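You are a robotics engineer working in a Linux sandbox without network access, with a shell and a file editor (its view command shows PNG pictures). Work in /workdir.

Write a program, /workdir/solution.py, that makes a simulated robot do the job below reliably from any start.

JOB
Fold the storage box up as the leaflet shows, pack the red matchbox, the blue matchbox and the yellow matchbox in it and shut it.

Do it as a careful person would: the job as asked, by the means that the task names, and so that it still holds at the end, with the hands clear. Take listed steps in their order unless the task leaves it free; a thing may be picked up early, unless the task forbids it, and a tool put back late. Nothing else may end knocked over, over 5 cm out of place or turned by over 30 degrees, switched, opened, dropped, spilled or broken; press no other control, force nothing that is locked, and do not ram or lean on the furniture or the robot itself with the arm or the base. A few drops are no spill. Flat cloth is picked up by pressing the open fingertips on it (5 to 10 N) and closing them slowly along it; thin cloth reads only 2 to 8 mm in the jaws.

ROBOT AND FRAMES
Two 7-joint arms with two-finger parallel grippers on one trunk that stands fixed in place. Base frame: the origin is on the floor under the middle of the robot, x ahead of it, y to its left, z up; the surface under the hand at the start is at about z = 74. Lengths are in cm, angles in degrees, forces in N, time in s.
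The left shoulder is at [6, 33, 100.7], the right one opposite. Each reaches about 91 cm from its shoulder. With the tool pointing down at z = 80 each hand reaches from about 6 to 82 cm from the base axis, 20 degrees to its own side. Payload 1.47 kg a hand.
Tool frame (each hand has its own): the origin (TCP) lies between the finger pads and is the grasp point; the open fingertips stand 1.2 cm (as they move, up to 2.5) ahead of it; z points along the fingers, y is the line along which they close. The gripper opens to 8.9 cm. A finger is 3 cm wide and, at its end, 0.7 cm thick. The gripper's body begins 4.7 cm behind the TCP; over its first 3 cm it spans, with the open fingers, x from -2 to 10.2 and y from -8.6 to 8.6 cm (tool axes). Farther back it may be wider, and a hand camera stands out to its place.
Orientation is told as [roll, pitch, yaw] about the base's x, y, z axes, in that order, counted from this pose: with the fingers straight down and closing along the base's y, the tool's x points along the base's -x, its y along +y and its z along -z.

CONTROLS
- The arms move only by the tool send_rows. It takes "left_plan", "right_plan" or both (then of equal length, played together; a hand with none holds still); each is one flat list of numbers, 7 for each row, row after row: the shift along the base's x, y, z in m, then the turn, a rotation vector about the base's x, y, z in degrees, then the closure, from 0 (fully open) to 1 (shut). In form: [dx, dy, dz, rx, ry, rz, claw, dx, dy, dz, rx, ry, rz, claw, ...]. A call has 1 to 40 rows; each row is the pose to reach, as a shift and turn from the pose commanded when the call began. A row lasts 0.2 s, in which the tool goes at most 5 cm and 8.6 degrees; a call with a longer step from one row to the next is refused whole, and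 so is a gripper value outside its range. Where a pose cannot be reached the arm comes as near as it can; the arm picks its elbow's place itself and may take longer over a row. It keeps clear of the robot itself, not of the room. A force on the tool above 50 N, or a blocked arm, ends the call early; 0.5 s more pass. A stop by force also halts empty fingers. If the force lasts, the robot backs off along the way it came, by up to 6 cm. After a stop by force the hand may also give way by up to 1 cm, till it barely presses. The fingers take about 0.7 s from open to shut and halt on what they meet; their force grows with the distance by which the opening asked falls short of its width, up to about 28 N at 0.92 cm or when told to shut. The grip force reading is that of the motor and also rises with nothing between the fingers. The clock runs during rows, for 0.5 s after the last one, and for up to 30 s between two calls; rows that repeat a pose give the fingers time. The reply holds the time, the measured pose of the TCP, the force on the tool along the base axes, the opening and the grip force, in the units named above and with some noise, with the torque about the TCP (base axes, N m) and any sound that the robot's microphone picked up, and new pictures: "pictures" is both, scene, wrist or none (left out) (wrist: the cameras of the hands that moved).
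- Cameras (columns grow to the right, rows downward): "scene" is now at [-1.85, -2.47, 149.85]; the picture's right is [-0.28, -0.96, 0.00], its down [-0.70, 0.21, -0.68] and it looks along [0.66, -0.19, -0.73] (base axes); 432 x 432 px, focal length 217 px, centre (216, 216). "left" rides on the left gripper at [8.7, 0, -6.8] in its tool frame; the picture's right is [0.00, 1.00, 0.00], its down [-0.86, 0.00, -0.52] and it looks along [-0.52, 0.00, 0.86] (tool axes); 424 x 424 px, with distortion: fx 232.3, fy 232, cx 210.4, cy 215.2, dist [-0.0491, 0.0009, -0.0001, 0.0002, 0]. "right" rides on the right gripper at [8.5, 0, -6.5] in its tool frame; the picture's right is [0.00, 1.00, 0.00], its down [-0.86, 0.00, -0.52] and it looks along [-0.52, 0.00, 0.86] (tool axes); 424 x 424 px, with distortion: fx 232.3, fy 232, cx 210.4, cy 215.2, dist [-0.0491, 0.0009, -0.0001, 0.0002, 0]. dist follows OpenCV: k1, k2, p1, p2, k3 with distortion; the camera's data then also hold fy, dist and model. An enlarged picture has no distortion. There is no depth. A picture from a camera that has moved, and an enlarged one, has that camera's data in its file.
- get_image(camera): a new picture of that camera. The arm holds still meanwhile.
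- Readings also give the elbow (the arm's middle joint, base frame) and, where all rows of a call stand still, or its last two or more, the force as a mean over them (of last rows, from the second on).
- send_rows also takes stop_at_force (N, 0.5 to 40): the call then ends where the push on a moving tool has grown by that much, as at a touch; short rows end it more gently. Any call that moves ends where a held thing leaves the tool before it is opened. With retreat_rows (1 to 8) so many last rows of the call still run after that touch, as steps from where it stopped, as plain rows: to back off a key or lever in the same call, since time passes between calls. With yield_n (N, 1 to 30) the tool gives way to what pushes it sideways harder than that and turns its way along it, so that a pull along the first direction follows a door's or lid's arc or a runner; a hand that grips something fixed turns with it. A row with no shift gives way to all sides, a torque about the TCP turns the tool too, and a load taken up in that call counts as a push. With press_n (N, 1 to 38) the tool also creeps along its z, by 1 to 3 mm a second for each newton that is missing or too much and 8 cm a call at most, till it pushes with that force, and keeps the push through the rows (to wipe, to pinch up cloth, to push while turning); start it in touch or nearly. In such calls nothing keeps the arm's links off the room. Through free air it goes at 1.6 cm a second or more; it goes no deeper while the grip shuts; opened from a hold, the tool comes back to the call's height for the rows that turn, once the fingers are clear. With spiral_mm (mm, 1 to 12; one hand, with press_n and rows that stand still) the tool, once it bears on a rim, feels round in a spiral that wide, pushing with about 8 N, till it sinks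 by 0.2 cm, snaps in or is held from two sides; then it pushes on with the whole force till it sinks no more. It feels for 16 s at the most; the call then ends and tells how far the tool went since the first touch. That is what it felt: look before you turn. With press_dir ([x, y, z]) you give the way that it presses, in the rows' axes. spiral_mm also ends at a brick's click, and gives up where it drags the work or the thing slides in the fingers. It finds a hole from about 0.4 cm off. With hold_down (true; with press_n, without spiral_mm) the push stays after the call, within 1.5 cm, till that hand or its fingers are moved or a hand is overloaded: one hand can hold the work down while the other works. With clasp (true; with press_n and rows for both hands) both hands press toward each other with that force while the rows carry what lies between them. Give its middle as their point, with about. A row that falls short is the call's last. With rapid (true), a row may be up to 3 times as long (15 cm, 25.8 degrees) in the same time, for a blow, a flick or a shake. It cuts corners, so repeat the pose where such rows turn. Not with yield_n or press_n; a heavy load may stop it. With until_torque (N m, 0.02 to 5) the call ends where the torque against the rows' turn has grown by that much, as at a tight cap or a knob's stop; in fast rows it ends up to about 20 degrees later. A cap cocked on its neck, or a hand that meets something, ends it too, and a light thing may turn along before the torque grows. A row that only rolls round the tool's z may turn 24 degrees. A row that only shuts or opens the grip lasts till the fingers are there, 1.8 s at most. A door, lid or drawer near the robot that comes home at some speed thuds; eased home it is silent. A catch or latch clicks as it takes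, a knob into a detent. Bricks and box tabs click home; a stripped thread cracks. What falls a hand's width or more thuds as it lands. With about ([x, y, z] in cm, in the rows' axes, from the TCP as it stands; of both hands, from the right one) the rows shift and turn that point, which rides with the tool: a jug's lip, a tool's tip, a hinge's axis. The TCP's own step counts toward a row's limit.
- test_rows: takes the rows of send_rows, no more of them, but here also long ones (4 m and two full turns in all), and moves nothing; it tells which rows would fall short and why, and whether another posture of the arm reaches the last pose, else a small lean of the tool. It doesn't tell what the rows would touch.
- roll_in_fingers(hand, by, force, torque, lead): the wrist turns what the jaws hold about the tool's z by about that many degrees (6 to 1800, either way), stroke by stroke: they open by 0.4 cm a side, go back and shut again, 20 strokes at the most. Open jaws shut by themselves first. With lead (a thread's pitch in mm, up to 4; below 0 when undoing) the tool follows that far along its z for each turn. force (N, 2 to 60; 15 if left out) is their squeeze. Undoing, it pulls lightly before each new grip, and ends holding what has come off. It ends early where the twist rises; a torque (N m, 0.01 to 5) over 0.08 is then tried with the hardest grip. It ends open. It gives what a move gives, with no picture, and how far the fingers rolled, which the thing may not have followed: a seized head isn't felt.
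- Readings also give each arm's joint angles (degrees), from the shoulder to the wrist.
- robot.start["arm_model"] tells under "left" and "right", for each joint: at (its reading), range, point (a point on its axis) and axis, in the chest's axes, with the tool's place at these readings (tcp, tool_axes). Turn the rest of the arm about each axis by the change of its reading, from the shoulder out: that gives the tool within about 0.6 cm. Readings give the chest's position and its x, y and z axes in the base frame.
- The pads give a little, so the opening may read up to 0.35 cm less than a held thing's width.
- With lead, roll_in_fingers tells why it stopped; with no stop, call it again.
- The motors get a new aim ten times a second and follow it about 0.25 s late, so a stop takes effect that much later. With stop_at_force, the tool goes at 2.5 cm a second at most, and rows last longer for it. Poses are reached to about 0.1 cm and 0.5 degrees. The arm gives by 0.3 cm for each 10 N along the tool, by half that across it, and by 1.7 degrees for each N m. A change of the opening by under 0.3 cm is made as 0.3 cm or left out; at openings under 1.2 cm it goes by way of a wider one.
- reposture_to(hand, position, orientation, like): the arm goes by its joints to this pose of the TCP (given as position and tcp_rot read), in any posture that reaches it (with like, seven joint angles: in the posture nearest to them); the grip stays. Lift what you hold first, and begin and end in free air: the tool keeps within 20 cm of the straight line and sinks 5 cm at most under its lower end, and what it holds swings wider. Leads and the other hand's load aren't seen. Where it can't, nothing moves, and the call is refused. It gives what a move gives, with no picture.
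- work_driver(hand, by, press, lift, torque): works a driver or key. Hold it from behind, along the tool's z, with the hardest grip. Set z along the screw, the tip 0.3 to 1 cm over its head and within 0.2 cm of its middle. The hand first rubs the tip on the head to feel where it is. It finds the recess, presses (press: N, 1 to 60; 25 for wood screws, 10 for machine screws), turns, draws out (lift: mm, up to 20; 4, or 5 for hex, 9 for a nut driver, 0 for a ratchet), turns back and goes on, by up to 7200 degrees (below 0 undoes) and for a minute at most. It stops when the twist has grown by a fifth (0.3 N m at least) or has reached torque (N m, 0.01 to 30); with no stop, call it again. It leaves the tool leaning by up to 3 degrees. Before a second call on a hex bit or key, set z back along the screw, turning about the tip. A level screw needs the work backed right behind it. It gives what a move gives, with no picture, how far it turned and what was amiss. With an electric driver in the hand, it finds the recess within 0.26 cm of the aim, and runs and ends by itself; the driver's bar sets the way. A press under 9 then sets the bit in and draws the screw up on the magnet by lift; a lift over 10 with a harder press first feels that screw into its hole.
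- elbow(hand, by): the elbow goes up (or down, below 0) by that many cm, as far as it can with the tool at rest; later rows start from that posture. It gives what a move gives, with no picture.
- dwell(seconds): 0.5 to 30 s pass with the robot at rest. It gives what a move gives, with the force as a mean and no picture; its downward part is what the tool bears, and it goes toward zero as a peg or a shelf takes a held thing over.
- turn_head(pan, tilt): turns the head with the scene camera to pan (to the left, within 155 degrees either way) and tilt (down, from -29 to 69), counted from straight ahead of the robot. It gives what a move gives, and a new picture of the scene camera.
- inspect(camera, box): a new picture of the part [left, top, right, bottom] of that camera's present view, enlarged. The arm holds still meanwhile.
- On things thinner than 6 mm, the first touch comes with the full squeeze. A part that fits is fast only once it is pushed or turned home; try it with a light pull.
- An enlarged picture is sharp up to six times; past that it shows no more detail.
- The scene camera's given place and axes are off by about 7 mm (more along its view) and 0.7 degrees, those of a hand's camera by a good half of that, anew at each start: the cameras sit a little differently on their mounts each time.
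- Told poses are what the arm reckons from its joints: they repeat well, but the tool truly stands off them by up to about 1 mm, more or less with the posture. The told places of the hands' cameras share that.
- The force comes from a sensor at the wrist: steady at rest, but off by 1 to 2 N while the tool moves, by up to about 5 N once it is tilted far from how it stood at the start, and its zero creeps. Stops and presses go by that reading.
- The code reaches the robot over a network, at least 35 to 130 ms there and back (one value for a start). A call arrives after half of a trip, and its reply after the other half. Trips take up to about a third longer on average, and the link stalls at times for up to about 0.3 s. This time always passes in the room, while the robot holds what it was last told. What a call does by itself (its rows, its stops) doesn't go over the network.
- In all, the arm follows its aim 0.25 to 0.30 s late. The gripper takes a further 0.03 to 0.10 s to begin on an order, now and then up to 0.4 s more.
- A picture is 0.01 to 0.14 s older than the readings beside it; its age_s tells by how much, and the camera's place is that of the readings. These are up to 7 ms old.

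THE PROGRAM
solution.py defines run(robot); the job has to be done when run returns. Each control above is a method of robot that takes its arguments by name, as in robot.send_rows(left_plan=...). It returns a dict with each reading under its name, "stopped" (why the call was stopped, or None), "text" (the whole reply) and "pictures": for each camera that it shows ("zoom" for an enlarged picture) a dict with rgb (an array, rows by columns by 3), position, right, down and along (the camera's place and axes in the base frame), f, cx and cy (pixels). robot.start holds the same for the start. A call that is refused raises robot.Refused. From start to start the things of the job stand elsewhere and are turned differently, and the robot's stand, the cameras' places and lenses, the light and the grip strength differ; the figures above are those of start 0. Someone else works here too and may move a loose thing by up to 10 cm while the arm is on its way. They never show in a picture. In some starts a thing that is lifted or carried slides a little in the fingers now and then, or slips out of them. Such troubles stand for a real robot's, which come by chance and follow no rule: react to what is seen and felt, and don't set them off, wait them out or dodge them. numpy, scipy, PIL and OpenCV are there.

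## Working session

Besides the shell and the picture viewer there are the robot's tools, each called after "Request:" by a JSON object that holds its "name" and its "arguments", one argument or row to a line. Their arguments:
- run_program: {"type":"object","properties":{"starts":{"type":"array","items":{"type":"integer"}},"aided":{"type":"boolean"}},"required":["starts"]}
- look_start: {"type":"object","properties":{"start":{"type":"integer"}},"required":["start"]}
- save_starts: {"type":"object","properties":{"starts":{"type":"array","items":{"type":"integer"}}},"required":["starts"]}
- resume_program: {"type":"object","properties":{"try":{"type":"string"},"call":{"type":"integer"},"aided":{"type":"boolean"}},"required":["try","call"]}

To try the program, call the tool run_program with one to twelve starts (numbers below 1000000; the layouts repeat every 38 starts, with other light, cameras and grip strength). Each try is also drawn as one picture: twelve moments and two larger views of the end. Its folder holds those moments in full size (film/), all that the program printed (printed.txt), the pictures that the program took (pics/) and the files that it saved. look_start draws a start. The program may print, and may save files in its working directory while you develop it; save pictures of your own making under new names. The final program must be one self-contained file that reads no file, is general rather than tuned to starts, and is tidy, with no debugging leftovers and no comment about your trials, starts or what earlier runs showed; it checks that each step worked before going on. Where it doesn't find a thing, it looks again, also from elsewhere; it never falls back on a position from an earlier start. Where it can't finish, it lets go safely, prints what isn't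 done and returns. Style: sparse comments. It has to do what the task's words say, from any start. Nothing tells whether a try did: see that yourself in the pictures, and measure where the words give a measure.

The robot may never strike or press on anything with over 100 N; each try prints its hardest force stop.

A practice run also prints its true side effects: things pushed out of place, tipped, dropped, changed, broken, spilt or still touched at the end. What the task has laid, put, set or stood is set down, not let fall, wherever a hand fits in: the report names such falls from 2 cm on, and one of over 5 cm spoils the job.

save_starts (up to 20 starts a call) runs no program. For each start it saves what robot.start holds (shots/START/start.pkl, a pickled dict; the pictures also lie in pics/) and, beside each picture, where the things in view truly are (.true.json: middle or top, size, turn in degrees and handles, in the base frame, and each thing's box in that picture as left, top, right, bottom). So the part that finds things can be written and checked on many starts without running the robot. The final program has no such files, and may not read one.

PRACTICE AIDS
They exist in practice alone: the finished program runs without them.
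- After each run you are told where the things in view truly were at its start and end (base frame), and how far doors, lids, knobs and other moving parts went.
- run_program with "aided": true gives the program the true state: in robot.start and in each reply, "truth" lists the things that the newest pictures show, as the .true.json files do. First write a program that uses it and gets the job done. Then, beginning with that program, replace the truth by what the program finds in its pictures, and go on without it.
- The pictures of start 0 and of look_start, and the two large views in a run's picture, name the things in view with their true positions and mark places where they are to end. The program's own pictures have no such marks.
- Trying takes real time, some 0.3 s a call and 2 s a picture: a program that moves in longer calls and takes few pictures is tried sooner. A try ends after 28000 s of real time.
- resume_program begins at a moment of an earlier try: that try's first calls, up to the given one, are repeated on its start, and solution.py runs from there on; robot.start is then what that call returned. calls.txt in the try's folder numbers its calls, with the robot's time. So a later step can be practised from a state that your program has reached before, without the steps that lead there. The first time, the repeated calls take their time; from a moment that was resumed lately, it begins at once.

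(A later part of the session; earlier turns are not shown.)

```bash
cd /workdir && cat src/a_core.py src/b1_card.py src/b2_see.py
```

```text
"""Folds the mailer box, packs the three matchboxes in it and shuts it.

Lengths are in cm and angles in degrees. A hand pose is [tip x, y, z, lean x, lean y, yaw, opening].
The box frame has X to the right, Y toward the lid and its origin under the middle of the floor;
a side s is 1 for the right and -1 for the left.
"""
import re
from functools import partial
from types import SimpleNamespace

import cv2
import numpy as np
from numpy.linalg import norm
from scipy import ndimage
from scipy.spatial.transform import Rotation

TABLE = 74.0
OPEN = 8.88
SHOULDER, WRIST, REACH = np.array([6, 33, 100.7]), 26.9, 63.8
DOWN = np.diag([-1.0, 1.0, -1.0])
HAND = {1: 'right', -1: 'left'}
COLOURS = ('blue', 'red', 'yellow')
MATCHBOX, LABEL = np.array([5.4, 3.8, 1.7]), (3.7, 1.9)


class Trouble(Exception):
    pass


class OutOfReach(Trouble):
    pass


def vec(*values):
    return np.array(values, float)


def sin(a):
    return np.sin(np.radians(a))


def cos(a):
    return np.cos(np.radians(a))


def heading(a):
    return vec(cos(a), sin(a), 0)


def turn(*v):
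    return Rotation.from_rotvec(np.radians(v)).as_matrix()


def rotvec(matrix):
    return np.degrees(Rotation.from_matrix(matrix).as_rotvec())


def wrap(a, period=360):
    return (a + period / 2) % period - period / 2


# ---------------------------------------------------------------- hands

def tip_ahead(width):
    return np.sqrt(5.5 ** 2 - (width / 2 - 0.86) ** 2) - 2.97


def tool_axes(q):
    return turn(-q[4], q[3], 0) @ turn(0, 0, q[5]) @ DOWN


def tool_pose(q):
    axes = tool_axes(q)
    return q[:3] - axes[:, 2] * tip_ahead(q[6]), axes


def pose_of(tip, axes, near_yaw, width):
    a = np.cross([0, 0, 1], -axes[:, 2])
    a *= np.degrees(np.arccos(np.clip(-axes[2, 2], -1, 1))) / max(norm(a), 1e-9)
    yaw = near_yaw + rotvec(turn(*-a) @ axes @ DOWN @ turn(0, 0, -near_yaw))[2]
    return vec(*tip, a[1], -a[0], yaw, width)


def shifted(q, by=(0, 0, 0), width=None):
    return vec(*(q[:3] + by), *q[3:6], q[6] if width is None else width)


def raised(q, height, width=None):
    return shifted(q, (0, 0, height), width)


def stretch(q):
    """How far the right wrist would be from its shoulder."""
    axis = tool_axes(q)[:, 2]
    arm = q[:3] - WRIST * axis - SHOULDER * (1, -1, 1)
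    return np.hypot(arm @ axis, norm(np.cross(arm, axis)) - 7.6)


def bearing(point, s=1):
    """The direction of the point from the shoulder."""
    return np.degrees(np.arctan2(point[1] + s * SHOULDER[1], point[0] - SHOULDER[0]))


def within_reach(q):
    while stretch(q) > REACH - 1:
        q = shifted(q, -0.5 * heading(bearing(q)))
    return q


def usual_joints(s, q):
    """Roughly the joint angles at q with the elbow on top."""
    a = bearing(q[:3] - WRIST * tool_axes(q)[:, 2], s)
    return vec(s * a, 0, 0, 105, 0, 70, s * (180 + a - q[5]))


class Frame:
    """Where the box stands; turned is 0 when its lid points straight away from the robot."""

    def __init__(self, x, y, turned):
        self.origin, self.turned, self.axes = vec(x, y, TABLE), turned, turn(0, 0, turned - 90)

    def way(self, *v):
        return self.axes @ v

    def at(self, *p):
        return self.origin + self.axes @ p

    def local(self, p):
        return (p - self.origin) @ self.axes

    def pose(self, p, lean=(0, 0), yaw=0, width=0):
        return vec(*self.at(*p), *self.way(*lean, 0)[:2], yaw + self.turned, width)

    def finger(self, p, lean, yaw, width, side):
        """The pose that puts the tip of the finger on the given side at p."""
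        q = self.pose(p, lean, yaw, width)
        across = tool_axes(q)[:, 1]
        return shifted(q, -across * np.sign(across @ self.way(*side)) * width / 2)

    def corner(self, p, lean, way):
        """The pose that puts at p the corner of the shut fingers that leads along the way."""
        q = self.pose(p, lean)
        axes = tool_axes(q)
        return shifted(q, -axes @ (np.sign(self.way(*way) @ axes) * (1.55, 0.59, 0)))


class Arms:
    def __init__(self, robot):
        self.robot, self.last, self.pose, self.clicks = robot, robot.start, {}, 0
        for hand in HAND.values():
            self.pose[hand] = vec(0, 0, 0, 0, 0, 145, OPEN)
            self.sync(hand)

    def measured(self, hand):
        axes = Rotation.from_euler('xyz', self.last[hand + '_tcp_rot'], degrees=True).as_matrix() @ DOWN
        return vec(*self.last[hand + '_position']), axes

    def sync(self, hand):
        point, axes = self.measured(hand)
        yaw, width = self.pose[hand][5:]
        self.pose[hand] = pose_of(point + axes[:, 2] * tip_ahead(width), axes, yaw, width)

    def width(self, hand):
        return self.last[hand + '_grip_width']

    def force(self, hand):
        return vec(*self.last[hand + '_wrist_force'])

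    def rows(self, hand, path, step, swing):
        rows, start = [], self.pose[hand]
        for goal in path:
            poses = [tool_pose(start + (goal - start) * f) for f in np.linspace(0, 1, 9)]
            need = [max(norm(b[0] - a[0]) / step, norm(rotvec(b[1] @ a[1].T)) / swing) for a, b in zip(poses, poses[1:])]
            n = int(np.ceil(max(8 * max(need), abs(goal[6] - start[6]) / 2.5, 1) - 1e-6))
            rows += [start + (goal - start) * k / n for k in range(1, n + 1)]
            start = goal
        return rows

    def plan(self, hand, rows):
        point, axes = tool_pose(self.pose[hand])
        numbers = []
        for q in rows:
            p, a = tool_pose(q)
            numbers += [*(p - point) / 100, *rotvec(a @ axes.T), np.clip(1 - q[6] / OPEN, 0, 1)]
        return {hand + '_plan': [float(x) for x in numbers]}

    def go(self, hand, *path, step=4.0, swing=7.5, wait=0, until_lost=False, **options):
        """Moves through the poses, by at most step and swing a row; tells whether a touch ended the move."""
        rows = self.rows(hand, path, step, swing)
        rows += [rows[-1]] * wait
        for _ in range(len(rows) // 40 + 6):
            part = rows[:40]
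            self.last = self.robot.send_rows(**self.plan(hand, part), **options)
            self.pose[hand], text = part[-1].copy(), self.last['text']
            self.clicks += text.count('click')
            (point, axes), (aim, aim_axes) = self.measured(hand), tool_pose(part[-1])
            off, skew = norm(point - aim), norm(rotvec(axes @ aim_axes.T))
            short = 'out of reach' in text or norm(self.force(hand)) < 4 and (off > 0.15 or skew > 1)
            if self.last['stopped'] or 'press_n' in options or short:
                self.sync(hand)
            if 'left the tool' in text and until_lost and self.width(hand) < self.pose[hand][6] + 0.15:
                return True
            if 'left the tool' in text or 'out of reach' in text and (off > 1.5 or skew > 12):
                done = min(max(map(int, re.findall(r'row (\d+)', text))), len(part))
                self.pose[hand][6] = part[done - 1][6]
                rows = self.rows(hand, rows[min(done, len(rows) - 1):], 4.8, 8.2)
            elif self.last['stopped']:
                if 'stop_at_force' not in options:
                    raise Trouble('a move of the %s hand was stopped by force' % hand)
                return True
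            elif len(rows) > 40:
                rows = rows[40:]
            else:
                return False
        raise OutOfReach('the %s hand could not reach its pose' % hand)

    def by(self, hand, shift=(0, 0, 0), width=None, **options):
        return self.go(hand, shifted(self.pose[hand], shift, width), **options)

    def twisted(self, s):
        """Whether the arm has flipped or wound up, which would take it to its limits or to the other arm."""
        off = abs(self.last[HAND[s] + '_joint angles'] - usual_joints(s, self.pose[HAND[s]]))
        return max(off[2], off[4], off[6]) > 65 or self.last[HAND[s] + '_joint angles'][5] < 15

    def untwist(self, s, q):
        """Takes the arm by its joints to its usual posture at q, or near there."""
        hand = HAND[s]
        for shift in ((0, 0, 0), (0, -5 * s, 3), (-5, 0, 6)):
            goal = shifted(q, shift)
            point, axes = tool_pose(goal)
            self.by(hand, (0, 0, max(goal[2] - self.pose[hand][2], 0)))
            try:
                self.last = self.robot.reposture_to(
                    hand=hand, position=point.tolist(), like=usual_joints(s, goal).clip(-165, 165).tolist(),
                    orientation=Rotation.from_matrix(axes @ DOWN).as_euler('xyz', degrees=True).tolist())
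            except self.robot.Refused:
                continue
            self.pose[hand][5] = q[5]
            return self.sync(hand)

    def dwell(self, seconds):
        self.last = self.robot.dwell(seconds=seconds)

    def press(self, hand, q, force, stay=True):
        self.go(hand, raised(q, 8), raised(q, 3))
        if self.by(hand, (0, 0, -2.2), step=0.5, stop_at_force=6) or not self.by(hand, (0, 0, -1.7), step=0.3, stop_at_force=2):
            raise Trouble('the %s hand did not find the card where it was seen' % hand)
        self.by(hand, press_n=force, hold_down=stay, press_dir=[0, 0, -1], wait=2)

    def draw_back(self, hand):
        """Sets down what the hand carries, loosens its fingers and draws it back along them."""
        self.sync(hand)
        q, width = self.pose[hand], self.width(hand)
        if width > max(3, q[6] + 0.25):
            self.by(hand, (0, 0, TABLE - q[2]), step=0.5, stop_at_force=4)
        if q[2] < TABLE + 16:
            self.by(hand, width=min(width + 1.5, OPEN), wait=2)
            self.by(hand, -9 * tool_axes(q)[:, 2], stop_at_force=15)


# ---------------------------------------------------------------- the card

THICK, HALF = 0.17, 5.35


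def mirrored(half):
    return half + [(-x, y) for x, y in half[::-1]]


def make_panels():
    """name: parent, the way from its crease outward, the crease's place along that way, flat outline."""
    notch = [(1.05 * cos(a), -10.7 + 1.05 * sin(a)) for a in (0, 30, 60)]
    corner = [(5.13 + 2.2 * cos(a), 23.95 + 2.2 * sin(a)) for a in (0, 30, 60, 90)]
    panels = {'floor': (None, None, 0, mirrored([(8.57, -5.35), (8.57, 5.35)])),
              'front': ('floor', (0, -1), 5.35, mirrored([(8.35, -5.35), (8.35, -10.7)] + notch)),
              'back': ('floor', (0, 1), 5.35, mirrored([(8.35, 5.35), (8.35, 10.8)])),
              'lid': ('back', (0, 1), 10.8, mirrored([(7.8, 10.8), (7.8, 21.2)])),
              'tuck': ('lid', (0, 1), 21.2, mirrored([(7.33, 21.2)] + corner))}
    ear = [(8.35, 10.47), (10.9, 10.47), (13.33, 9.0), (13.33, 5.95), (12.98, 5.6), (8.35, 5.6)]
    wing = [(7.8, 11.0), (9.3, 11.6), (11, 13.3), (12.35, 15.4), (12.35, 19.25), (7.8, 20.8)]
    for s, side in HAND.items():
        for name, parent, crease, outline in (
                ('front ear', 'front', 8.35, [(x, -y) for x, y in ear]), ('back ear', 'back', 8.35, ear), ('wing', 'lid', 7.8, wing),
                ('outer', 'floor', 8.57, [(8.57, -5.4), (14, -5.4), (14, 5.4), (8.57, 5.4)]),
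                ('top', side + ' outer', 14, [(14, -5.1), (14.47, -5.1), (14.47, 5.1), (14, 5.1)]),
                ('inner', side + ' top', 14.47, [(14.47, -4.85), (19.73, -4.85), (19.73, 4.85), (14.47, 4.85)])):
            panels[side + ' ' + name] = parent, (s, 0), crease, [(s * x, y) for x, y in outline]
    return panels


PANELS = make_panels()


def folded(angles):
    """Each panel's turn and shift from the flat blank, in the box frame."""
    placed = {}
    for name, (parent, way, crease, _) in PANELS.items():
        if parent is None:
            placed[name] = np.eye(3), np.zeros(3)
            continue
        a, (x, y) = np.radians(angles.get(name, 0)), way
        cross = np.array([[0, 0, -x], [0, 0, -y], [x, y, 0]])
        fold = np.eye(3) + np.sin(a) * cross + (1 - np.cos(a)) * cross @ cross
        hinge, (axes, shift) = vec(x * crease, y * crease, THICK / 2), placed[parent]
        placed[name] = axes @ fold, shift + axes @ (hinge - fold @ hinge)
    return placed

# ---------------------------------------------------------------- seeing

def outline_marks():
    """Points along every panel's outline as [panel, x, y, inward x, inward y], and a map of the flat blank."""
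    marks, flat = [], np.full((1000, 1000), -1, np.int8)
    for k, (*_, outline) in enumerate(PANELS.values()):
        corners = np.array(outline, float)
        cv2.fillPoly(flat, [np.int32(16 * (corners * 16 + 499.5))], k, shift=4)
        sense = np.sign(cv2.contourArea(np.float32(corners), True))
        for a, b in zip(corners, np.roll(corners, -1, 0)):
            n, (x, y) = int(norm(b - a) / 0.45), (b - a) / max(norm(b - a), 1e-9)
            marks += [(k, *(a + (b - a) * i / n), -sense * y, sense * x) for i in range(1, n)]
    return np.array(marks), flat


MARKS, FLAT = outline_marks()
CARD, GREEN = vec(1.21, 1.01, 0.78), vec(-0.93, 1.07, 0.07)
TINTS = dict(red=(-2, 16, 0.45, 1), yellow=(47, 11, 0.56, 1), blue=(218, 20, 0.35, 1), green=(155, 35, 0.2, 1), pale=(0, 180, 0, 0.4))


class View:
    """A picture and its camera; mount is how far that sits shifted and turned from where it is told to be."""

    def __init__(self, picture, mount=np.zeros(6), gains=1):
        self.picture, self.rgb = picture, np.float32(picture['rgb'] * gains)
        self.focal, self.centre = vec(picture['f'], picture.get('fy', picture['f'])), vec(picture['cx'], picture['cy']) - 0.5
        self.bend = picture.get('dist', (0, 0))[:2]
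        self.usable = np.zeros(self.rgb.shape[:2], np.float32)
        self.usable[3:-3, 3:-3] = 1
        if 'dist' in picture:
            self.usable[372:] = self.usable[232:, :150] = self.usable[232:, 268:] = 0
        self.remount(mount)

    def remount(self, mount):
        axes = np.array([self.picture[k] for k in ('right', 'down', 'along')], float).T
        self.position, self.axes = self.picture['position'] + axes @ mount[:3], axes @ turn(*mount[3:])

    def stretched(self, xy):
        square = np.minimum((xy ** 2).sum(-1, keepdims=True), 4)
        return 1 + self.bend[0] * square + self.bend[1] * square ** 2

    def project(self, points):
        p = (points - self.position) @ self.axes
        xy = p[..., :2] / np.maximum(p[..., 2:], 1e-3)
        return xy * self.stretched(xy) * self.focal + self.centre

    def rays(self, pixels):
        xy = seen = (pixels - self.centre) / self.focal
        for _ in range(5):
            xy = seen / self.stretched(xy)
        return np.column_stack([xy, np.ones(len(xy))]) @ self.axes.T

    def sample(self, pixels):
        """The colours at a grid of pixels, and whether each is clear of the hand and the picture's border."""
        pixels = np.float32(pixels.clip(-9, 999))
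        return [cv2.remap(image, pixels, None, cv2.INTER_LINEAR) for image in (self.rgb, self.usable)]

    def from_above(self, centre, half, scale, z):
        x, y = np.meshgrid(*[c + np.arange(-half * scale, half * scale + 1) / scale for c in centre[:2]])
        rgb, usable = self.sample(self.project(np.stack([x, y, np.full_like(x, z)], -1)))
        return rgb * (usable[..., None] > 0.99), x, y


def tinted(rgb, name):
    middle, within, least, most = TINTS[name]
    hue, saturation, value = cv2.split(cv2.cvtColor(rgb / 255, cv2.COLOR_RGB2HSV))
    return np.float32((abs(wrap(hue - middle)) <= within) & (saturation >= least) & (saturation <= most) & (value > 0.05))


def best_match(layers, scale, turns):
    """Slides and turns patterns over their maps; gives the best sum of mean values, its row, column and turn."""
    best = (-np.inf,)
    for a in turns:
        total = 0
        for image, weight, pattern, half in layers:
            x, y = np.meshgrid(*[np.arange(-int(half * scale), int(half * scale) + 1) / scale] * 2)
            kernel = np.float32(pattern(x * cos(a) + y * sin(a), y * cos(a) - x * sin(a)))
            total = total + weight * cv2.filter2D(image, -1, kernel / kernel.sum(), borderType=cv2.BORDER_CONSTANT)
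        row, column = np.unravel_index(total.argmax(), total.shape)
        best = max(best, (total[row, column], row, column, a))
    return best


def flat_panel(x, y):
    return FLAT[np.clip(y * 16 + 500, 0, 999).astype(int), np.clip(x * 16 + 500, 0, 999).astype(int)]


def find_mat(views, near):
    """The borders of the green mat under the blank: edge (the table's, in front of it), back, left and right."""
    maps = [view.from_above(near, 55, 4, TABLE) for view in views]
    (_, x, y), green = maps[0], np.uint8(sum(tinted(rgb, 'green') for rgb, _, _ in maps) > 0)
    parts, count = ndimage.label(cv2.morphologyEx(green, cv2.MORPH_OPEN, np.ones((5, 5))))
    keep = [k for k in range(1, count + 1) if (parts == k).sum() > 400 and np.hypot(x - near[0], y - near[1])[parts == k].min() < 24]
    if not keep:
        raise Trouble('the mat was not found')
    (front, back), (right, left) = (np.percentile(v[np.isin(parts, keep)], (0.2, 99.8)) for v in (x, y))
    return SimpleNamespace(edge=front - 1.6, back=back, left=left, right=right)


def find_matchbox(view, mat, colour, near, half, labelled=True):
    """[x, y, yaw of the long side] of the matchbox by its label and frame, or, lying face down, by its colour alone."""
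    def rectangle(outer, inner=(-1, -1)):
        def within(u, v, size):
            return np.clip(0.5 + 8 * np.minimum(size[0] / 2 - abs(u), size[1] / 2 - abs(v)), 0, 1)
        return lambda u, v: within(u, v, outer) - within(u, v, inner)

    turns = np.arange(0, 180, 12)
    for scale in (4, 12):
        rgb, x, y = view.from_above(near, half + 5, scale, TABLE + MATCHBOX[2] - 0.4 * (not labelled))
        paint, pale = tinted(rgb, colour), tinted(rgb, 'pale')
        if colour == 'blue':  # the neighbouring mat is blue, too
            paint[y > mat.left - 1] = 0
        if labelled:
            layers = [(paint, 0.5, rectangle(MATCHBOX, LABEL), 3.5), (pale, 0.5, rectangle(LABEL), 3.5),
                      (paint, -0.35, rectangle(MATCHBOX + 3, MATCHBOX + 1), 5.5)]
        else:
            layers = [(paint, 1, rectangle(MATCHBOX), 3.5), (paint, -0.4, rectangle(MATCHBOX + 1.6, MATCHBOX), 4.5),
                      (paint, -0.8, rectangle(MATCHBOX + 3.6, MATCHBOX + 1.6), 6)]
        score, row, column, along = best_match(layers, scale, turns)
        near, half, turns = (x[row, column], y[row, column]), 1, along + np.arange(-9, 10, 1.5)
    back, left = (mat.back + 10, mat.left + 20) if labelled else (mat.back, mat.left)
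    front = mat.edge - (2 if near[1] > mat.right else 16)  # the side table runs on toward the robot
    return vec(*near, along) if score > 0.68 and front < near[0] < back and near[1] < left else None


def placed(box, angles):
    """The panels' turns and shifts in the base frame; a barely raised back wall leaves the lid lying and the floor tipped."""
    axes, shifts = map(np.array, zip(*folded(angles).values()))
    back = angles.get('back', 0)
    tipped = box.axes @ turn(-back * (back < 32), 0, 0)
    return tipped @ axes, box.at(0, HALF, 0) + (shifts - (0, HALF, 0)) @ tipped.T


def carried(axes, shifts, marks, offset=0, height=THICK / 2):
    panel = marks[:, 0].astype(int)
    flat = np.column_stack([marks[:, 1:3] + offset, np.full(len(marks), height)])
    return np.einsum('nij,nj->ni', axes[panel], flat) + shifts[panel]


def panel_at(view, axes, shifts, pixels):
    """Which panel the camera would see at each pixel; -1 for none."""
    start, ways = np.einsum('kij,ki->kj', axes, view.position - shifts)[:, None], view.rays(pixels) @ axes
    depth = (THICK / 2 - start[..., 2]) / (ways[..., 2] + 1e-9)
    hit = start + depth[..., None] * ways
    depth[(flat_panel(hit[..., 0], hit[..., 1]) != np.arange(len(axes))[:, None]) | (depth < 0)] = np.inf
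    return np.where(np.isfinite(depth.min(0)), depth.argmin(0), -1)


def find_box(view, guess, angles, half, turns):
    """The rough place of the box: card within its outline as the camera sees it, and mat around that."""
    rgb, x, y = view.from_above(guess.origin, half, 1.5, TABLE)
    warmth = np.clip(1 + 12 * (rgb[..., 0] - rgb[..., 1]) / (rgb.mean(2) + 8), -1, 1) * rgb.any(2)
    u, v = np.mgrid[-36:36:0.5, -36:36:0.5]
    ground = guess.origin + np.stack([-v, u, 0 * u], -1).reshape(-1, 3) @ guess.axes.T
    card = panel_at(view, *placed(guess, angles), view.project(ground)).reshape(u.shape) >= 0
    layers = [(warmth, weight, lambda u, v, mask=mask: ndimage.map_coordinates(mask, (2 * u + 72, 2 * v + 72), order=0), 32)
              for weight, mask in ((0.5, card), (-0.5, ndimage.binary_dilation(card, iterations=6) & ~card))]
    score, row, column, turned = best_match(layers, 1.5, guess.turned + turns)
    return Frame(x[row, column], y[row, column], turned) if score > 0.3 else None


def card_gains(views, box):
    """The gains for red, green and blue that take the camera's colour cast off the flat blank."""
    points = carried(*placed(box, {}), MARKS, MARKS[:, 3:])[None]
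    seen = np.concatenate([rgb[usable > 0.99] for rgb, usable in (view.sample(view.project(points)) for view in views)])
    seen = seen[seen.sum(1) >= np.median(seen.sum(1))]
    return CARD / np.median(seen / seen.mean(1, keepdims=True), 0)


def find_edges(view, box, angles, reach):
    """The outline points that should show, each with its normal and the best edge within reach pixels along that."""
    axes, shifts = placed(box, angles)
    pixels, ahead, inward, face = (view.project(carried(axes, shifts, MARKS, *at)) for at in (
        (), (0.1 * MARKS[:, :2:-1] * (1, -1),), (0.1 * MARKS[:, 3:],), (0, THICK)))
    normals = (ahead - pixels)[:, ::-1] * (1, -1)
    normals *= (np.sign(((pixels - inward) * normals).sum(1)) / (norm(normals, axis=1) + 1e-9))[:, None]
    own, (inner, outer) = MARKS[:, 0].astype(int), (panel_at(view, axes, shifts, pixels + k * normals) for k in (-0.8, 0.8))
    rim = outer < 0
    shows = (inner == own) & (rim | (abs((axes[own, :, 2] * axes[outer, :, 2]).sum(1)) < 0.85))
    thickness = abs(((face - pixels) * normals).sum(1)) * rim
    offsets = np.arange(-reach - 2.5, reach + 2.6, 0.5)
    rgb, usable = view.sample(pixels[:, None] + (offsets + thickness[:, None])[..., None] * normals[:, None])
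    light = ndimage.uniform_filter1d(rgb.mean(2), 9, axis=1) + 8
    greener, brighter = (ndimage.gaussian_filter1d(rgb @ mix, 1.8, axis=1, order=1) / light for mix in (GREEN, (0.33,) * 3))
    shading, green = np.tanh(abs(brighter) / 0.06), rgb @ GREEN > 0.2 * light
    strength = np.where(rim[:, None], np.maximum(np.tanh(greener / 0.04), 0.75 * shading * (greener > -0.012) * ~green), shading)[:, 4:-4]
    offsets, rows = offsets[4:-4], np.arange(len(MARKS))
    crest = (strength >= np.roll(strength, 1, 1)) & (strength >= np.roll(strength, -1, 1))
    peak = ((strength + crest) * (1 - 0.15 * abs(offsets) / reach))[:, 1:-1].argmax(1) + 1
    before, top, after = (strength[rows, peak + k] for k in (-1, 0, 1))
    shift = offsets[peak] + np.clip(0.25 * (after - before) / np.maximum(2 * top - before - after, 1e-3), -0.5, 0.5)
    keep = shows & (usable.min(1) > 0.99)
    return SimpleNamespace(marks=MARKS[keep], normals=normals[keep], rim=rim[keep], shift=shift[keep], strength=top[keep],
                           pixels=(pixels + shift[:, None] * normals)[keep], on_mat=green[keep, :3].all(1))


def fit(views, box, angles, free, reaches, mount=None):
    """Moves the box and its free folds (and, given a mount, the camera) till the outlines lie on the pictures' edges."""
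    first = vec(*box.origin[:2], box.turned, *[angles.get(name, 0) for name in free], *([] if mount is None else mount))
    doubt = vec(2, 2, 6, *[4] * len(free), *([] if mount is None else (0.4, 0.4, 0.8, 0.4, 0.4, 0.4)))

    def state(x):
        for view in views * (mount is not None):
            view.remount(x[-6:])
        return Frame(*x[:3]), {**angles, **dict(zip(free, x[3:]))}

    def errors(x):
        axes, shifts = placed(*state(x))
        return np.concatenate([((view.project(carried(axes, shifts, e.marks)) - e.pixels) * e.normals).sum(1) for view, e in zip(views, edges)])

    x = first
    for reach in reaches:
        edges = [find_edges(view, *state(x), reach) for view in views]
        trust = np.concatenate([e.strength ** 2 * np.where(e.rim, 1, 0.4 * (reach < 4)) for e in edges])
        error = errors(x)
        slope = np.column_stack([(errors(x + 0.01 * step) - error) / 0.01 for step in np.diag(doubt)])
        change = np.zeros(len(x))
        for scale in np.geomspace(reach, reach / 5, 6):
            weighted = slope.T * trust / (1 + ((error + slope @ change) / scale) ** 2) ** 2
            change = np.linalg.solve(weighted @ slope + np.eye(len(x)), (first - x) / doubt - weighted @ error)
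        x = x + change * doubt
    return (*state(x), x[-6:])


def borne_out(view, box, angles):
    edges = find_edges(view, box, angles, 1.5)
    return len(edges.rim) > 60 and edges.strength.mean() > 0.5 and edges.on_mat[edges.rim].mean() < 0.15


def support(view, box, angles):
    edges = find_edges(view, box, angles, 1.5)
    return (edges.strength - 0.45 - edges.on_mat).sum()


def best_angle(view, box, angles, name):
    return max(range(-4, 105, 2 if name in ('back', 'lid') else 4),
               key=lambda a: support(view, box, {**angles, name: a}) + 4 * (abs(a - angles[name]) < 7))


def measure_box(view, box, angles, doubtful=()):
    """The place and the folds of the box, or None; the doubtful folds are tried over their whole range."""
    locked = [side for side in HAND.values() if angles.get(side + ' inner') == 90]
    free = [name for name in angles if name.split()[0] not in locked or 'wing' in name]
    if locked:  # a locked side holds the front and the back upright
        angles = {'lid': 0, **angles, 'front': 89, 'back': 90}
        free = sorted({*free, 'lid'} - {'front', 'back'})

    def refined(guess):
        guess, found, _ = fit([view], guess, angles, [name for name in free if name in ('back', 'lid')], (10, 6, 3))
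        for name in doubtful:
            found[name] = best_angle(view, guess, found, name)
        return fit([view], guess, found, free, (3, 2.5, 2))[:2]

    best = refined(box)
    for _ in range(5):
        box = best[0]
        guesses = [Frame(*box.at(x, y, 0)[:2], box.turned + a) for x, y, a in np.r_[np.diag((3, 3, 7)), -np.diag((3, 3, 7)), [(0, 0, 0)]]]
        guesses.append(find_box(view, box, angles, 40, np.arange(-32, 33, 4)))
        rival = max((refined(guess) for guess in guesses if guess), key=lambda found: support(view, *found))
        if support(view, *rival) < support(view, *best) + 8:
            break
        best = rival
    return best if borne_out(view, *best) else None
```

```bash
cd /workdir && cat src/c_moves.py src/d_fold.py
```

```text
# ---------------------------------------------------------------- poses at the box

GRIP, LEAN = 3.8, 7


def outward(s):
    """The yaw that turns the hand's camera to side s."""
    return 180 - 90 * s


def resting(box, s, yaw):
    return box.pose((s * 22, -5, 17), (s * 20, 0), yaw - box.turned)


def slanted(box, s, p, lean=45):
    return box.pose((s * p[0], p[1], p[2]), (s * lean, 0))


def front_grip(box, s, width=0, lean=0, tipped=0, out=0):
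    """The pinch on the front wall, with the box tipped onto its edge on side s."""
    x, z = 8.57 - GRIP, 2.0 * cos(out)
    p = (s * (8.57 - x * cos(tipped) + z * sin(tipped)), -HALF - 2 * sin(out) - width / 12,
         (x + 0.35) * sin(tipped) + z * cos(tipped))
    return box.pose(p, (s * (lean + tipped), -out), outward(s), width)


def lid_grip(box, s, width=0, back=0, y=HALF):
    return box.pose((s * (8.0 + back * sin(27)), y, 12.4 + back * cos(27)), (s * 27, 0), outward(s), width)


def side_jaws(box, s, x, z, lean, width, back=8):
    """Jaws across the wall on side s, with the inner finger's tip at x, z."""
    axes = box.axes @ turn(0, s * lean, 0) @ turn(back, 0, 0) @ turn(0, 0, 90) @ DOWN
    tip = box.at(s * (x + width / 2 * cos(lean)), -0.4, z - width / 2 * sin(lean))
    return pose_of(tip, axes, box.turned, width)


def under_side(box, s, angle, radius, width=0):
    return side_jaws(box, s, 8.9 + radius * cos(angle), radius * sin(angle), 45, width)


def rolling(box, s, angle):
    """The inner finger rolls the inner wall over by the angle while the outer one backs the outer wall."""
    radius = 2.75 - 0.4 * min(angle / 100, 1)
    hinge, radius = (8.57, radius) if angle <= 90 else (8.1, radius - 0.47)
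    off = 0.1 + 0.59 * sin(max(45 - angle, 0))
    x, z = hinge - radius * sin(angle) + off * cos(angle), 5.65 + radius * cos(angle) + off * sin(angle)
    lean = min(45, (180 - angle) / 2)
    return side_jaws(box, s, x, z, lean, 4.1 if angle < 90 else (8.72 - x) / cos(lean))


def closing(box, s, angle, z, lean):
    x = 8.1 - (0.1 + (5.45 - z) * sin(180 - angle)) / cos(180 - angle)
    return side_jaws(box, s, x, z + 0.2, lean, (8.62 - x) / cos(lean))


def behind_flap(box, s, hinge, angle, radius, z, end=1, lean=45):
    """A finger behind a flap on an upright crease at the back (end 1) or front (end -1), folded by the angle."""
    y = 5.45 - radius * sin(angle) + 1.55 * np.clip((90 - angle) / 25, -1, 1)
    return slanted(box, s, (hinge + radius * cos(angle), end * y, z), lean)


def corner_at(box, y, z, edge):
    return slanted(box, 1, (3, y - edge * 1.55, z + 0.38), 40)


def on_lid(box, angle, radius, off=0.1):
    return corner_at(box, HALF - radius * sin(angle) + off * cos(angle), 5.45 + radius * cos(angle) + off * sin(angle), -1)


def on_tuck(box, angle, bend, radius, off=0.1, edge=1):
    total = angle + bend
    return corner_at(box, HALF - 10.4 * sin(angle) - radius * sin(total) + off * cos(total),
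                     5.45 + 10.4 * cos(angle) + radius * cos(total) + off * sin(total), edge)


def touching(q):
    """The pose that has the lowest part of the shut fingertips where q has their middle."""
    axes = tool_axes(q)[:, :2]
    return shifted(q, axes @ (np.tanh(15 * axes[2]) * (1.55, 0.6)))


def gap_to(matchbox, point):
    return max(abs((point[:2] - matchbox[:2]) @ turn(0, 0, matchbox[2])[:2, :2]) - MATCHBOX[:2] / 2)

# ---------------------------------------------------------------- the job

class Bench:
    """What is known of the table, and the ways to look at it."""

    def __init__(self, robot):
        self.robot, self.arms = robot, Arms(robot)
        self.mount, self.gains = np.zeros(6), 1
        self.box = self.mat = None
        self.angles, self.matchboxes = {}, {}
        self.parked, self.packed = [], []

    def view(self):
        return View(self.robot.get_image(camera='right')['pictures']['right'], self.mount, self.gains)

    def travel(self, goal, height=18):
        """Takes the empty right hand to the goal, over everything on the table."""
        arms, top = self.arms, TABLE + height
        try:
            arms.go('right', *[within_reach(raised(q, top - q[2])) for q in (arms.pose['right'], goal) if q[2] < top - 1], goal, wait=1)
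        except OutOfReach:
            arms.untwist(1, within_reach(raised(goal, max(TABLE + 30 - goal[2], 0))))
            arms.go('right', goal, wait=1)

    def peer(self, point, height=26, yaw=None):
        """A picture of the point from above, or from as near to that as the arm gets."""
        aimed = yaw is None
        yaw = max(bearing(point) + 25, 10) if aimed else yaw
        above = vec(max(point[0], 32), point[1], TABLE + height) + 3 * heading(yaw)
        for short in range(60):
            way = heading(bearing(above))
            q = vec(*(above - short * way), *-way[:2] * min(1.3 * short, 22) * aimed, yaw, OPEN)
            if stretch(q) < REACH - 2 and (self.mat is None or q[0] < self.mat.back - 4):
                break
        self.travel(q, 24)
        return self.view()

    def survey(self):
        """Finds the blank, the mat and the matchboxes, and from three sides of the blank how the camera sits."""
        self.arms.untwist(-1, vec(32, 20, 106, 0, 0, 0, 0))
        turns = np.arange(-180, 180, 4)
        rough = find_box(View(self.robot.start['pictures']['scene']), Frame(55, -25, 0), {}, 55, turns)
        for place in ([rough.origin] if rough else []) + [(40, -28), (62, -28), (50, -5), (50, -50)]:
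            views = [self.peer(place, 38)]
            box = find_box(views[0], Frame(*place[:2], 0), {}, 50, turns)
            if box is None:
                continue
            views += [self.peer(box.at(0, 5, 0), 26, 190), self.peer(box.origin + (8, 8, 0), 30, 95)]
            self.gains = card_gains(views, box)
            views = [View(view.picture, gains=self.gains) for view in views]
            self.box, _, self.mount = fit(views, box, {}, (), (10, 7, 4, 2.5, 2), np.zeros(6))
            if sum(borne_out(view, self.box, {}) for view in views) > 1:
                break
        else:
            raise Trouble('the flat box was not found')
        mat = self.mat = find_mat(views, self.box.at(0, 6, 0))
        for colour in COLOURS:
            seen = (find_matchbox(view, mat, colour, (mat.edge + 20, mat.left - 22), 32) for view in views[::-1])
            self.matchboxes[colour] = next((m for m in seen if m is not None), None)
            if self.matchboxes[colour] is None:
                self.locate(colour)

    def spot(self, view, colour, near, half):
        for labelled in (True, False):
            seen = find_matchbox(view, self.mat, colour, near, half, labelled)
            if seen is not None:
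                self.matchboxes[colour] = seen
                return True
        return False

    def locate(self, colour):
        mat, known = self.mat, self.matchboxes[colour]
        places = [(mat.edge + x, y) for y in (mat.left - 3, mat.left - 24, mat.right + 5, mat.right - 14) for x in (34, 12)]
        if known is not None:
            places = [known[:2]] + sorted(places, key=lambda place: norm(place - known[:2]))
        if not any(self.spot(self.peer(place), colour, place, 18) for place in places):
            raise Trouble('the %s matchbox was not found' % colour)

    def rest(self, s, yaw=None):
        """Takes the hand up beside the box; with a yaw, makes it ready for the next step."""
        arms, hand = self.arms, HAND[s]
        goal = resting(self.box, s, arms.pose[hand][5])
        arms.go(hand, goal)
        if yaw is not None or arms.twisted(s):
            goal[5] = 135 if yaw is None else self.box.turned + yaw
            if arms.twisted(s) or abs(goal[5] - arms.pose[hand][5]) > 120:
                arms.untwist(s, raised(goal, 12))
            arms.go(hand, goal)

    def measure(self, expected=None):
        """Finds the box again from above; the folds just made are sought anywhere, but first where expected."""
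        yaw = max(bearing(self.box.origin) + 22 - self.box.turned, 0)
        for x, y, z in ((0, -7, 25.5), (4, -7, 31), (-3, -10.5, 33)):
            self.travel(self.box.pose((x - 8.5 * sin(yaw), y + 8.5 * cos(yaw), z), (0, -4), yaw, OPEN), 0)
            view = self.view()
            found = measure_box(view, self.box, {**self.angles, **(expected or {})}, expected or ())
            if found:
                self.box, self.angles = found
                return view
        raise Trouble('the box was not found as it should be')

    def look(self, expected=None):
        self.rest(-1)
        if self.arms.pose['right'][2] < TABLE + 22:
            self.rest(1)
        view = self.measure(expected)
        self.rest(1)
        return view


class Folding(Bench):
    def pinch(self, s, lean=0):
        arms, hand, width = self.arms, HAND[s], 3 if self.packed else 5
        start = front_grip(self.box, s, width, lean)
        self.rest(s, outward(s))
        arms.go(hand, raised(start, 9), raised(start, 4.5))
        if arms.go(hand, start, step=0.5, stop_at_force=8):
            raise Trouble('a finger came down on the card')
        arms.go(hand, *[front_grip(self.box, s, width * f, lean) for f in (0.6, 0.3, 0)], wait=3)
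        if not 0.08 < arms.width(hand) < 0.5:
            raise Trouble('the front wall is not in the fingers')

    def guide(self, s, *path, **options):
        """Moves the hand that pinches the front wall."""
        if self.arms.go(HAND[s], *path, until_lost=True, **options) or self.arms.width(HAND[s]) < 0.08:
            raise Trouble('the front wall slipped out of the fingers')

    def let_go(self, s):
        self.arms.by(HAND[s], self.box.way(0, -0.25, 0), 3, wait=2)
        self.arms.by(HAND[s], (0, 0, 8))

    def hold_lid(self, s, at=HALF):
        arms, box, hand = self.arms, self.box, HAND[s]
        axes, shift = folded(self.angles)['lid']
        y = (axes @ (0, 17.7, 0) + shift)[1] - 0.4
        self.rest(s, outward(s))
        arms.go(hand, lid_grip(box, s, 6, 9, y), lid_grip(box, s, 6, 0, y), wait=1)
        arms.go(hand, lid_grip(box, s, 3, 0, (y + at) / 2), lid_grip(box, s, 1.3, 0, at), lid_grip(box, s, 0, 0, at), step=1, wait=3)
        if not 0.08 < arms.width(hand) < 0.7:
            raise Trouble('the lid is not in the fingers')

    def free_lid(self, s):
        self.arms.by(HAND[s], width=5, wait=2)
        self.arms.go(HAND[s], lid_grip(self.box, s, 5, 9))

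    def lean_out(self, s):
        """Lowers the hand beside the box before it leans, so that its elbow swings out the short way."""
        self.arms.go(HAND[s], *[slanted(self.box, s, (22.5, -1.5, 7), lean) for lean in (20, 45)])

    def front_wall(self):
        arms, box = self.arms, self.box
        # the left wrist has to stay off the trunk, off the right arm and short of its roll limit
        most, yaw = np.interp(box.origin[0], (35, 42), (20, 27)), 270 - max(box.turned + 5, 0)
        aside = np.clip(2.4 * (-19.5 - box.origin[1]) + box.turned, 0, 16) / most

        def pad(angle, depth, out=0):
            lean = min(most, 90 - angle)
            p = (-5.5, -HALF - 0.1 - 5.25 * cos(angle) + depth * sin(lean) - out, 0.1 + 5.3 * sin(angle) - depth * cos(lean))
            return box.finger(p, (-aside * lean, -lean), yaw, OPEN, (0, -1, 0))

        def over(angle):
            return box.finger((-5.5, -HALF - 4.3 * cos(angle), 0.2 + 4.3 * sin(angle)), (0, 0), yaw, OPEN, (0, -1, 0))

        self.rest(1, 90)
        self.rest(-1, yaw)
        arms.press('right', box.pose((5.5, 1.5, 0.6), (22, 8), 90), 15)
        arms.go('left', raised(pad(0, -3, 0.9), 10))
        arms.go('left', pad(0, -3, 0.9), pad(0, 2.2, 0.9), step=2)
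        arms.go('left', *[pad(a, 2.2 - a / 75) for a in (0, 10, 20, 35, 50, 63, 76, 90)],
                *[over(a) for a in (105, 120, 132, 144, 153)], step=1.5)
        arms.dwell(12)
        arms.go('left', over(110), raised(over(80), 4))
        self.rest(-1)
        arms.by('right', (1, 0, 8))

    def crease_back(self):
        arms, box = self.arms, self.box

        def arc(a):
            return box.pose((GRIP, HALF - 10.7 * cos(a) + 2 * sin(0.6 * a), 10.7 * sin(a) + 2 * cos(0.6 * a)), (0, 0.6 * a), 90)

        self.pinch(1)
        self.rest(-1, 270)
        arms.press('left', box.pose((-6, 8.7, 0.6), (-27, 0), 270), 6)
        self.guide(1, *[arc(a) for a in range(10, 61, 10)], step=1.5, wait=12)
        arms.go('left', box.pose((-7, 9, 8), (-27, 0), 270), box.pose((-8, 7, 17), (-27, 0), 270), box.pose((-20, -2, 18), (-20, 0), 270))
        self.guide(1, *[arc(a) for a in range(50, -1, -10)], step=2)

    def back_wall(self):
        arms, box = self.arms, self.box

        def lift(a):
            return box.pose((9.5, 6.9 + 13.2 * cos(a), max(1.2, 13.2 * sin(a) - 3.8)), (45, min(a / 3 - 20, 0)))

        def push(a):
            radius = np.interp(a, (100, 125), (9.5, 4.5))
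            return box.corner((8.25, HALF + radius * cos(a) + 0.1 * sin(a), 0.1 + radius * sin(a) - 0.1 * cos(a)),
                              (49, np.interp(a, (75, 115), (12, 0))), (0, -sin(a), cos(a)))

        creased = self.angles.get('back', 0) > 12
        if creased:
            self.rest(-1, 270)
        else:
            self.crease_back()
        arms.press('left', box.pose((-6, 0, 0.6), (-25, -5), 270), 15)
        if not creased:
            self.let_go(1)
        self.rest(1, 0)
        arms.go('right', *[box.pose(p, (45, -11)) for p in ((17, 17.5, 7), (14.8, 18, 1.2), (10.5, 18.3, 1.2))], step=3)
        arms.go('right', lift(30), lift(45), lift(60), push(75), push(87), step=2, wait=10)
        arms.go('right', push(75), lift(60), lift(38), step=3)
        arms.go('left', box.pose((-8, 0, 7), (-25, -5), 270))
        arms.press('left', box.pose((-17, 0, 0.2), (-10, 0), 270, 6.6), 20)
        arms.go('right', lift(45), lift(60), *[push(a) for a in (75, 88, 100, 112, 125, 137)], step=2)
        arms.go('right', push(146), push(158), step=0.3, stop_at_force=10)
        arms.dwell(12)
        arms.go('right', *[push(a) for a in (137, 125, 112, 100, 88, 80)], slanted(box, 1, (14.5, 9, 10)), step=2)
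        arms.by('left', (0, 0, 8))

    def ear(self, s, end, most):
        arms, box, hand = self.arms, self.box, HAND[s]

        def at(angle, radius=3.1):
            q = behind_flap(box, s, 8.8, angle, radius, 1.6, end)
            if end > 0:  # lean away from the lid's wing
                late = np.clip((angle - 90) / 60, 0, 1)
                q[2:5] = q[2] + 1 + 0.6 * late, *box.way(s * (45 - 23 * late), -18 - 9 * late, 0)[:2]
            return q

        start = shifted(at(0, 3.8), box.way(0, end * 1.7, 0))
        arms.go(hand, *[shifted(start, box.way(s * x, y, z)) for x, y, z in ((4, -3, 13), (3, 0, 7), (2, 0, 0))], start)
        arms.go(hand, at(0, 3.8), at(25, 3.7), at(50, 3.4), *[at(a) for a in (70, 90, 115, 140, most)], step=1.5, wait=4)
        arms.go(hand, at(140), at(110), at(80), shifted(at(80), box.way(s * 7, 0, 6)))

    def back_ear(self, s):
        self.pinch(s)
        self.hold_lid(-s)
        self.let_go(s)
        self.rest(s, 0)
        self.ear(s, 1, 165)
        if s > 0:  # lifting the lid bends this wing into the side wall's way
            self.arms.go('right', *[slanted(self.box, 1, (x, y, 11.5)) for x, y in ((15, 2), (11, 2), (11, 5.4))], step=1.5, wait=5)
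            self.arms.go('right', *[slanted(self.box, 1, (x, 2, 11.5)) for x in (11, 15)])
        self.free_lid(-s)

    def front_ear(self, s):
        self.rest(s, 0)
        self.pinch(-s, 14)
        self.lean_out(s)
        self.ear(s, -1, 162)
        self.let_go(-s)

    def outer_wall(self, s):
        arms, box, hand = self.arms, self.box, HAND[s]
        self.rest(s, 0)
        self.pinch(-s)
        self.guide(-s, front_grip(box, -s, 0, 0, 12, 3))
        self.lean_out(s)
        arms.go(hand, slanted(box, s, (22.5, -1.5, 1)), slanted(box, s, (17.5, -1.5, 1)), step=2)
        self.guide(-s, front_grip(box, -s, 0, 0, 0, 2))
        arms.go(hand, *[under_side(box, s, a, r) for a, r in ((25, 8.5), (45, 8.2), (65, 8), (78, 7), (87, 4.5))], step=1.5, wait=15)
        arms.go(hand, *[under_side(box, s, a, r) for a, r in ((75, 6), (55, 8), (35, 9), (30, 13))], step=3)
        self.let_go(-s)

    def inner_wall(self, s):
        arms, box, hand = self.arms, self.box, HAND[s]
        first = self.angles.get(HAND[-s] + ' inner') != 90
        if first:  # the back wall has to be kept upright till one side is locked
            self.pinch(s)
            self.hold_lid(-s, HALF + 0.4)
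            self.let_go(s)
        else:
            self.pinch(-s, 22)
        self.rest(s, 0)
        arms.go(hand, slanted(box, s, (22, -1.5, 7), 20), under_side(box, s, 28, 14), under_side(box, s, 22, 9))
        arms.go(hand, under_side(box, s, 45, 8.2), under_side(box, s, 65, 8), under_side(box, s, 78, 8.2, 4.2), step=1.5)
        arms.go(hand, *[rolling(box, s, a) for a in range(0, 111, 10)], step=0.6, swing=4)
        for angle, z, lean in ((130, 3, 15), (145, 2, 8), (155, 1.3, 4), (163, 1, 2), (171, 1, 1), (180, 1, 0)):
            arms.go(hand, closing(box, s, angle, z, lean), step=0.4, swing=4, wait=2)
        self.seat_tabs(s)
        arms.by(hand, (0, 0, 4))
        (self.free_lid if first else self.let_go)(-s)

    def clicked(self):
        """Whether both tabs of a wall have been heard to go home in this step."""
        return self.arms.clicks >= 2

    def seat_tabs(self, s):
        """Squeezes the double wall's foot over the slots and presses on its top, till the tabs click."""
        arms, box, hand = self.arms, self.box, HAND[s]
        for lean in (None, -2, 0):
            if lean is not None:
                arms.go(hand, side_jaws(box, s, 7.1, 7.5, lean, 2.5), wait=2)
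                if arms.by(hand, (0, 0, -6.3), step=0.5, stop_at_force=5):
                    return arms.by(hand, (0, 0, 4))
            arms.by(hand, width=0, wait=6)
            arms.by(hand, width=2.5, wait=3)
            arms.by(hand, (0, 0, 6.5))
            if not self.clicked():
                arms.go(hand, side_jaws(box, s, 8.2, 7, 0, 0, 5), wait=2)
                arms.by(hand, (0, 0, -2), step=0.2, stop_at_force=10)
                arms.by(hand, (0, 0, 3))
            if self.clicked():
                return

    def wing(self, s):
        arms, box, hand = self.arms, self.box, HAND[s]

        def at(angle):
            return behind_flap(box, s, 8.25, angle, 2.9, 8.9, 1, 55)

        start = slanted(box, s, (11.3, 8.5, 8.9), 55)
        self.rest(s, 0)
        self.pinch(-s)
        self.lean_out(s)
        arms.go(hand, shifted(start, box.way(s * 4.5, -6, 6)), shifted(start, box.way(s * 2.5, 0, 4)), start)
        arms.go(hand, *[at(a) for a in (0, 25, 50, 70, 90, 115, 140, 162)], step=1.5)
        arms.dwell(8)
        arms.go(hand, at(130), at(100), at(80), shifted(at(80), box.way(s * 7, 0, 3)))
        self.let_go(-s)

    def tuck(self):
        arms, box = self.arms, self.box

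        def at(bend, off=0.1):
            return on_tuck(box, 0, bend, 3.6, off, np.clip((bend - 90) / 12, -1, 1))

        start = at(0, 1.5)
        self.rest(1, 0)
        self.hold_lid(-1)
        arms.go('right', shifted(start, box.way(14, -5, 0)), shifted(start, box.way(10, 0, 0)), start)
        arms.go('right', *[at(a) for a in (0, 25, 50, 78, 90, 102, 118)], step=1.5, wait=3)
        arms.go('right', at(100), at(80), at(45), shifted(at(45), box.way(10, 0, 2)))
        self.free_lid(-1)

    def shut(self):
        arms, box = self.arms, self.box
        self.rest(1, 0)
        self.rest(-1, 270)
        arms.press('left', box.pose((-8.1 - 1.55 * cos(25), 0, 5.55 - sin(25)), (-25, 0), 270, 6), 12)
        start = on_lid(box, 0, 9.5, 1.5)
        arms.go('right', shifted(start, box.way(12, 0, 0)), start)
        arms.go('right', *[on_lid(box, a, 9.5) for a in (0, 15, 30, 45, 60, 72, 84)], step=2.5, wait=5)
        arms.go('right', on_lid(box, 72, 9.5), on_lid(box, 58, 10.4), on_tuck(box, 58, 62, 0), step=2.5)
        for part in (((60, 63, 1.5), (62, 67, 2.9)), ((60, 85, 3),), ((55, 100, 3), (54, 112, 3)), ((61, 112, 3),), ((69, 109, 3),)):
            arms.go('right', *[on_tuck(box, *p) for p in part], step=1.5)
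        arms.by('right', box.way(0, -2, 0.5))
        arms.by('right', (0, 0, 6))
        arms.go('right', on_lid(box, 60, 9.5, 0.3), *[on_lid(box, a, 9.5) for a in (65, 75, 84)], step=1.5)
        arms.by('right', (0, 0, -1.6), step=0.3, stop_at_force=12)
        arms.by('right', (0, 0, 8))
        arms.by('left', box.way(-4, 0, 9))

    def drag(self, goal):
        """One stroke with the open fingers pressed on the blank, which slips and follows by about half."""
        arms, box, pivot = self.arms, self.box, (0, 3.5, 0)
        way, spin = goal.origin - box.origin, np.clip(goal.turned - box.turned, -19, 19)
        way *= min(1, 5 / max(norm(way), 1e-6))
        after = Frame(*(box.origin + way)[:2], box.turned + spin)
        way = after.at(*pivot) - box.at(*pivot)
        start = shifted(box.pose(pivot, (0, 0), 90 - 0.8 * spin, OPEN), -0.55 * way)
        start[3] -= 3 * max(stretch(start) + 2 - REACH, 0)
        arms.press('right', start, 8, False)
        q, sway = arms.pose['right'], box.way(0, min(abs(spin) / 2, 3), 0)
        arms.go('right', *[q + vec(*(2.1 * way * t + sway * sin(720 * t)), 0, 0, 2.6 * spin * t, 0) for t in np.arange(1, 9) / 8],
                step=0.8, swing=6, press_n=8, press_dir=[0, 0, -1])
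        arms.by('right', (0, 0, 4))
        self.box = after

    def bring(self, goal, near, straight):
        for _ in range(14):
            self.measure()
            off = abs(goal.at(-5.5, -HALF, 0) - self.box.at(-5.5, -HALF, 0))
            if off[0] < near and off[1] < near + 1 and abs(self.box.turned) < straight:
                return
            self.drag(goal)
        raise Trouble('the flat box could not be slid into place')

    def carry_box(self, goal):
        self.arms.go('right', resting(goal, 1, self.arms.pose['right'][5]))
        self.pinch(-1)
        self.guide(-1, front_grip(goal, -1), step=1.5, swing=3, wait=2)
        self.box = goal
        self.let_go(-1)
```

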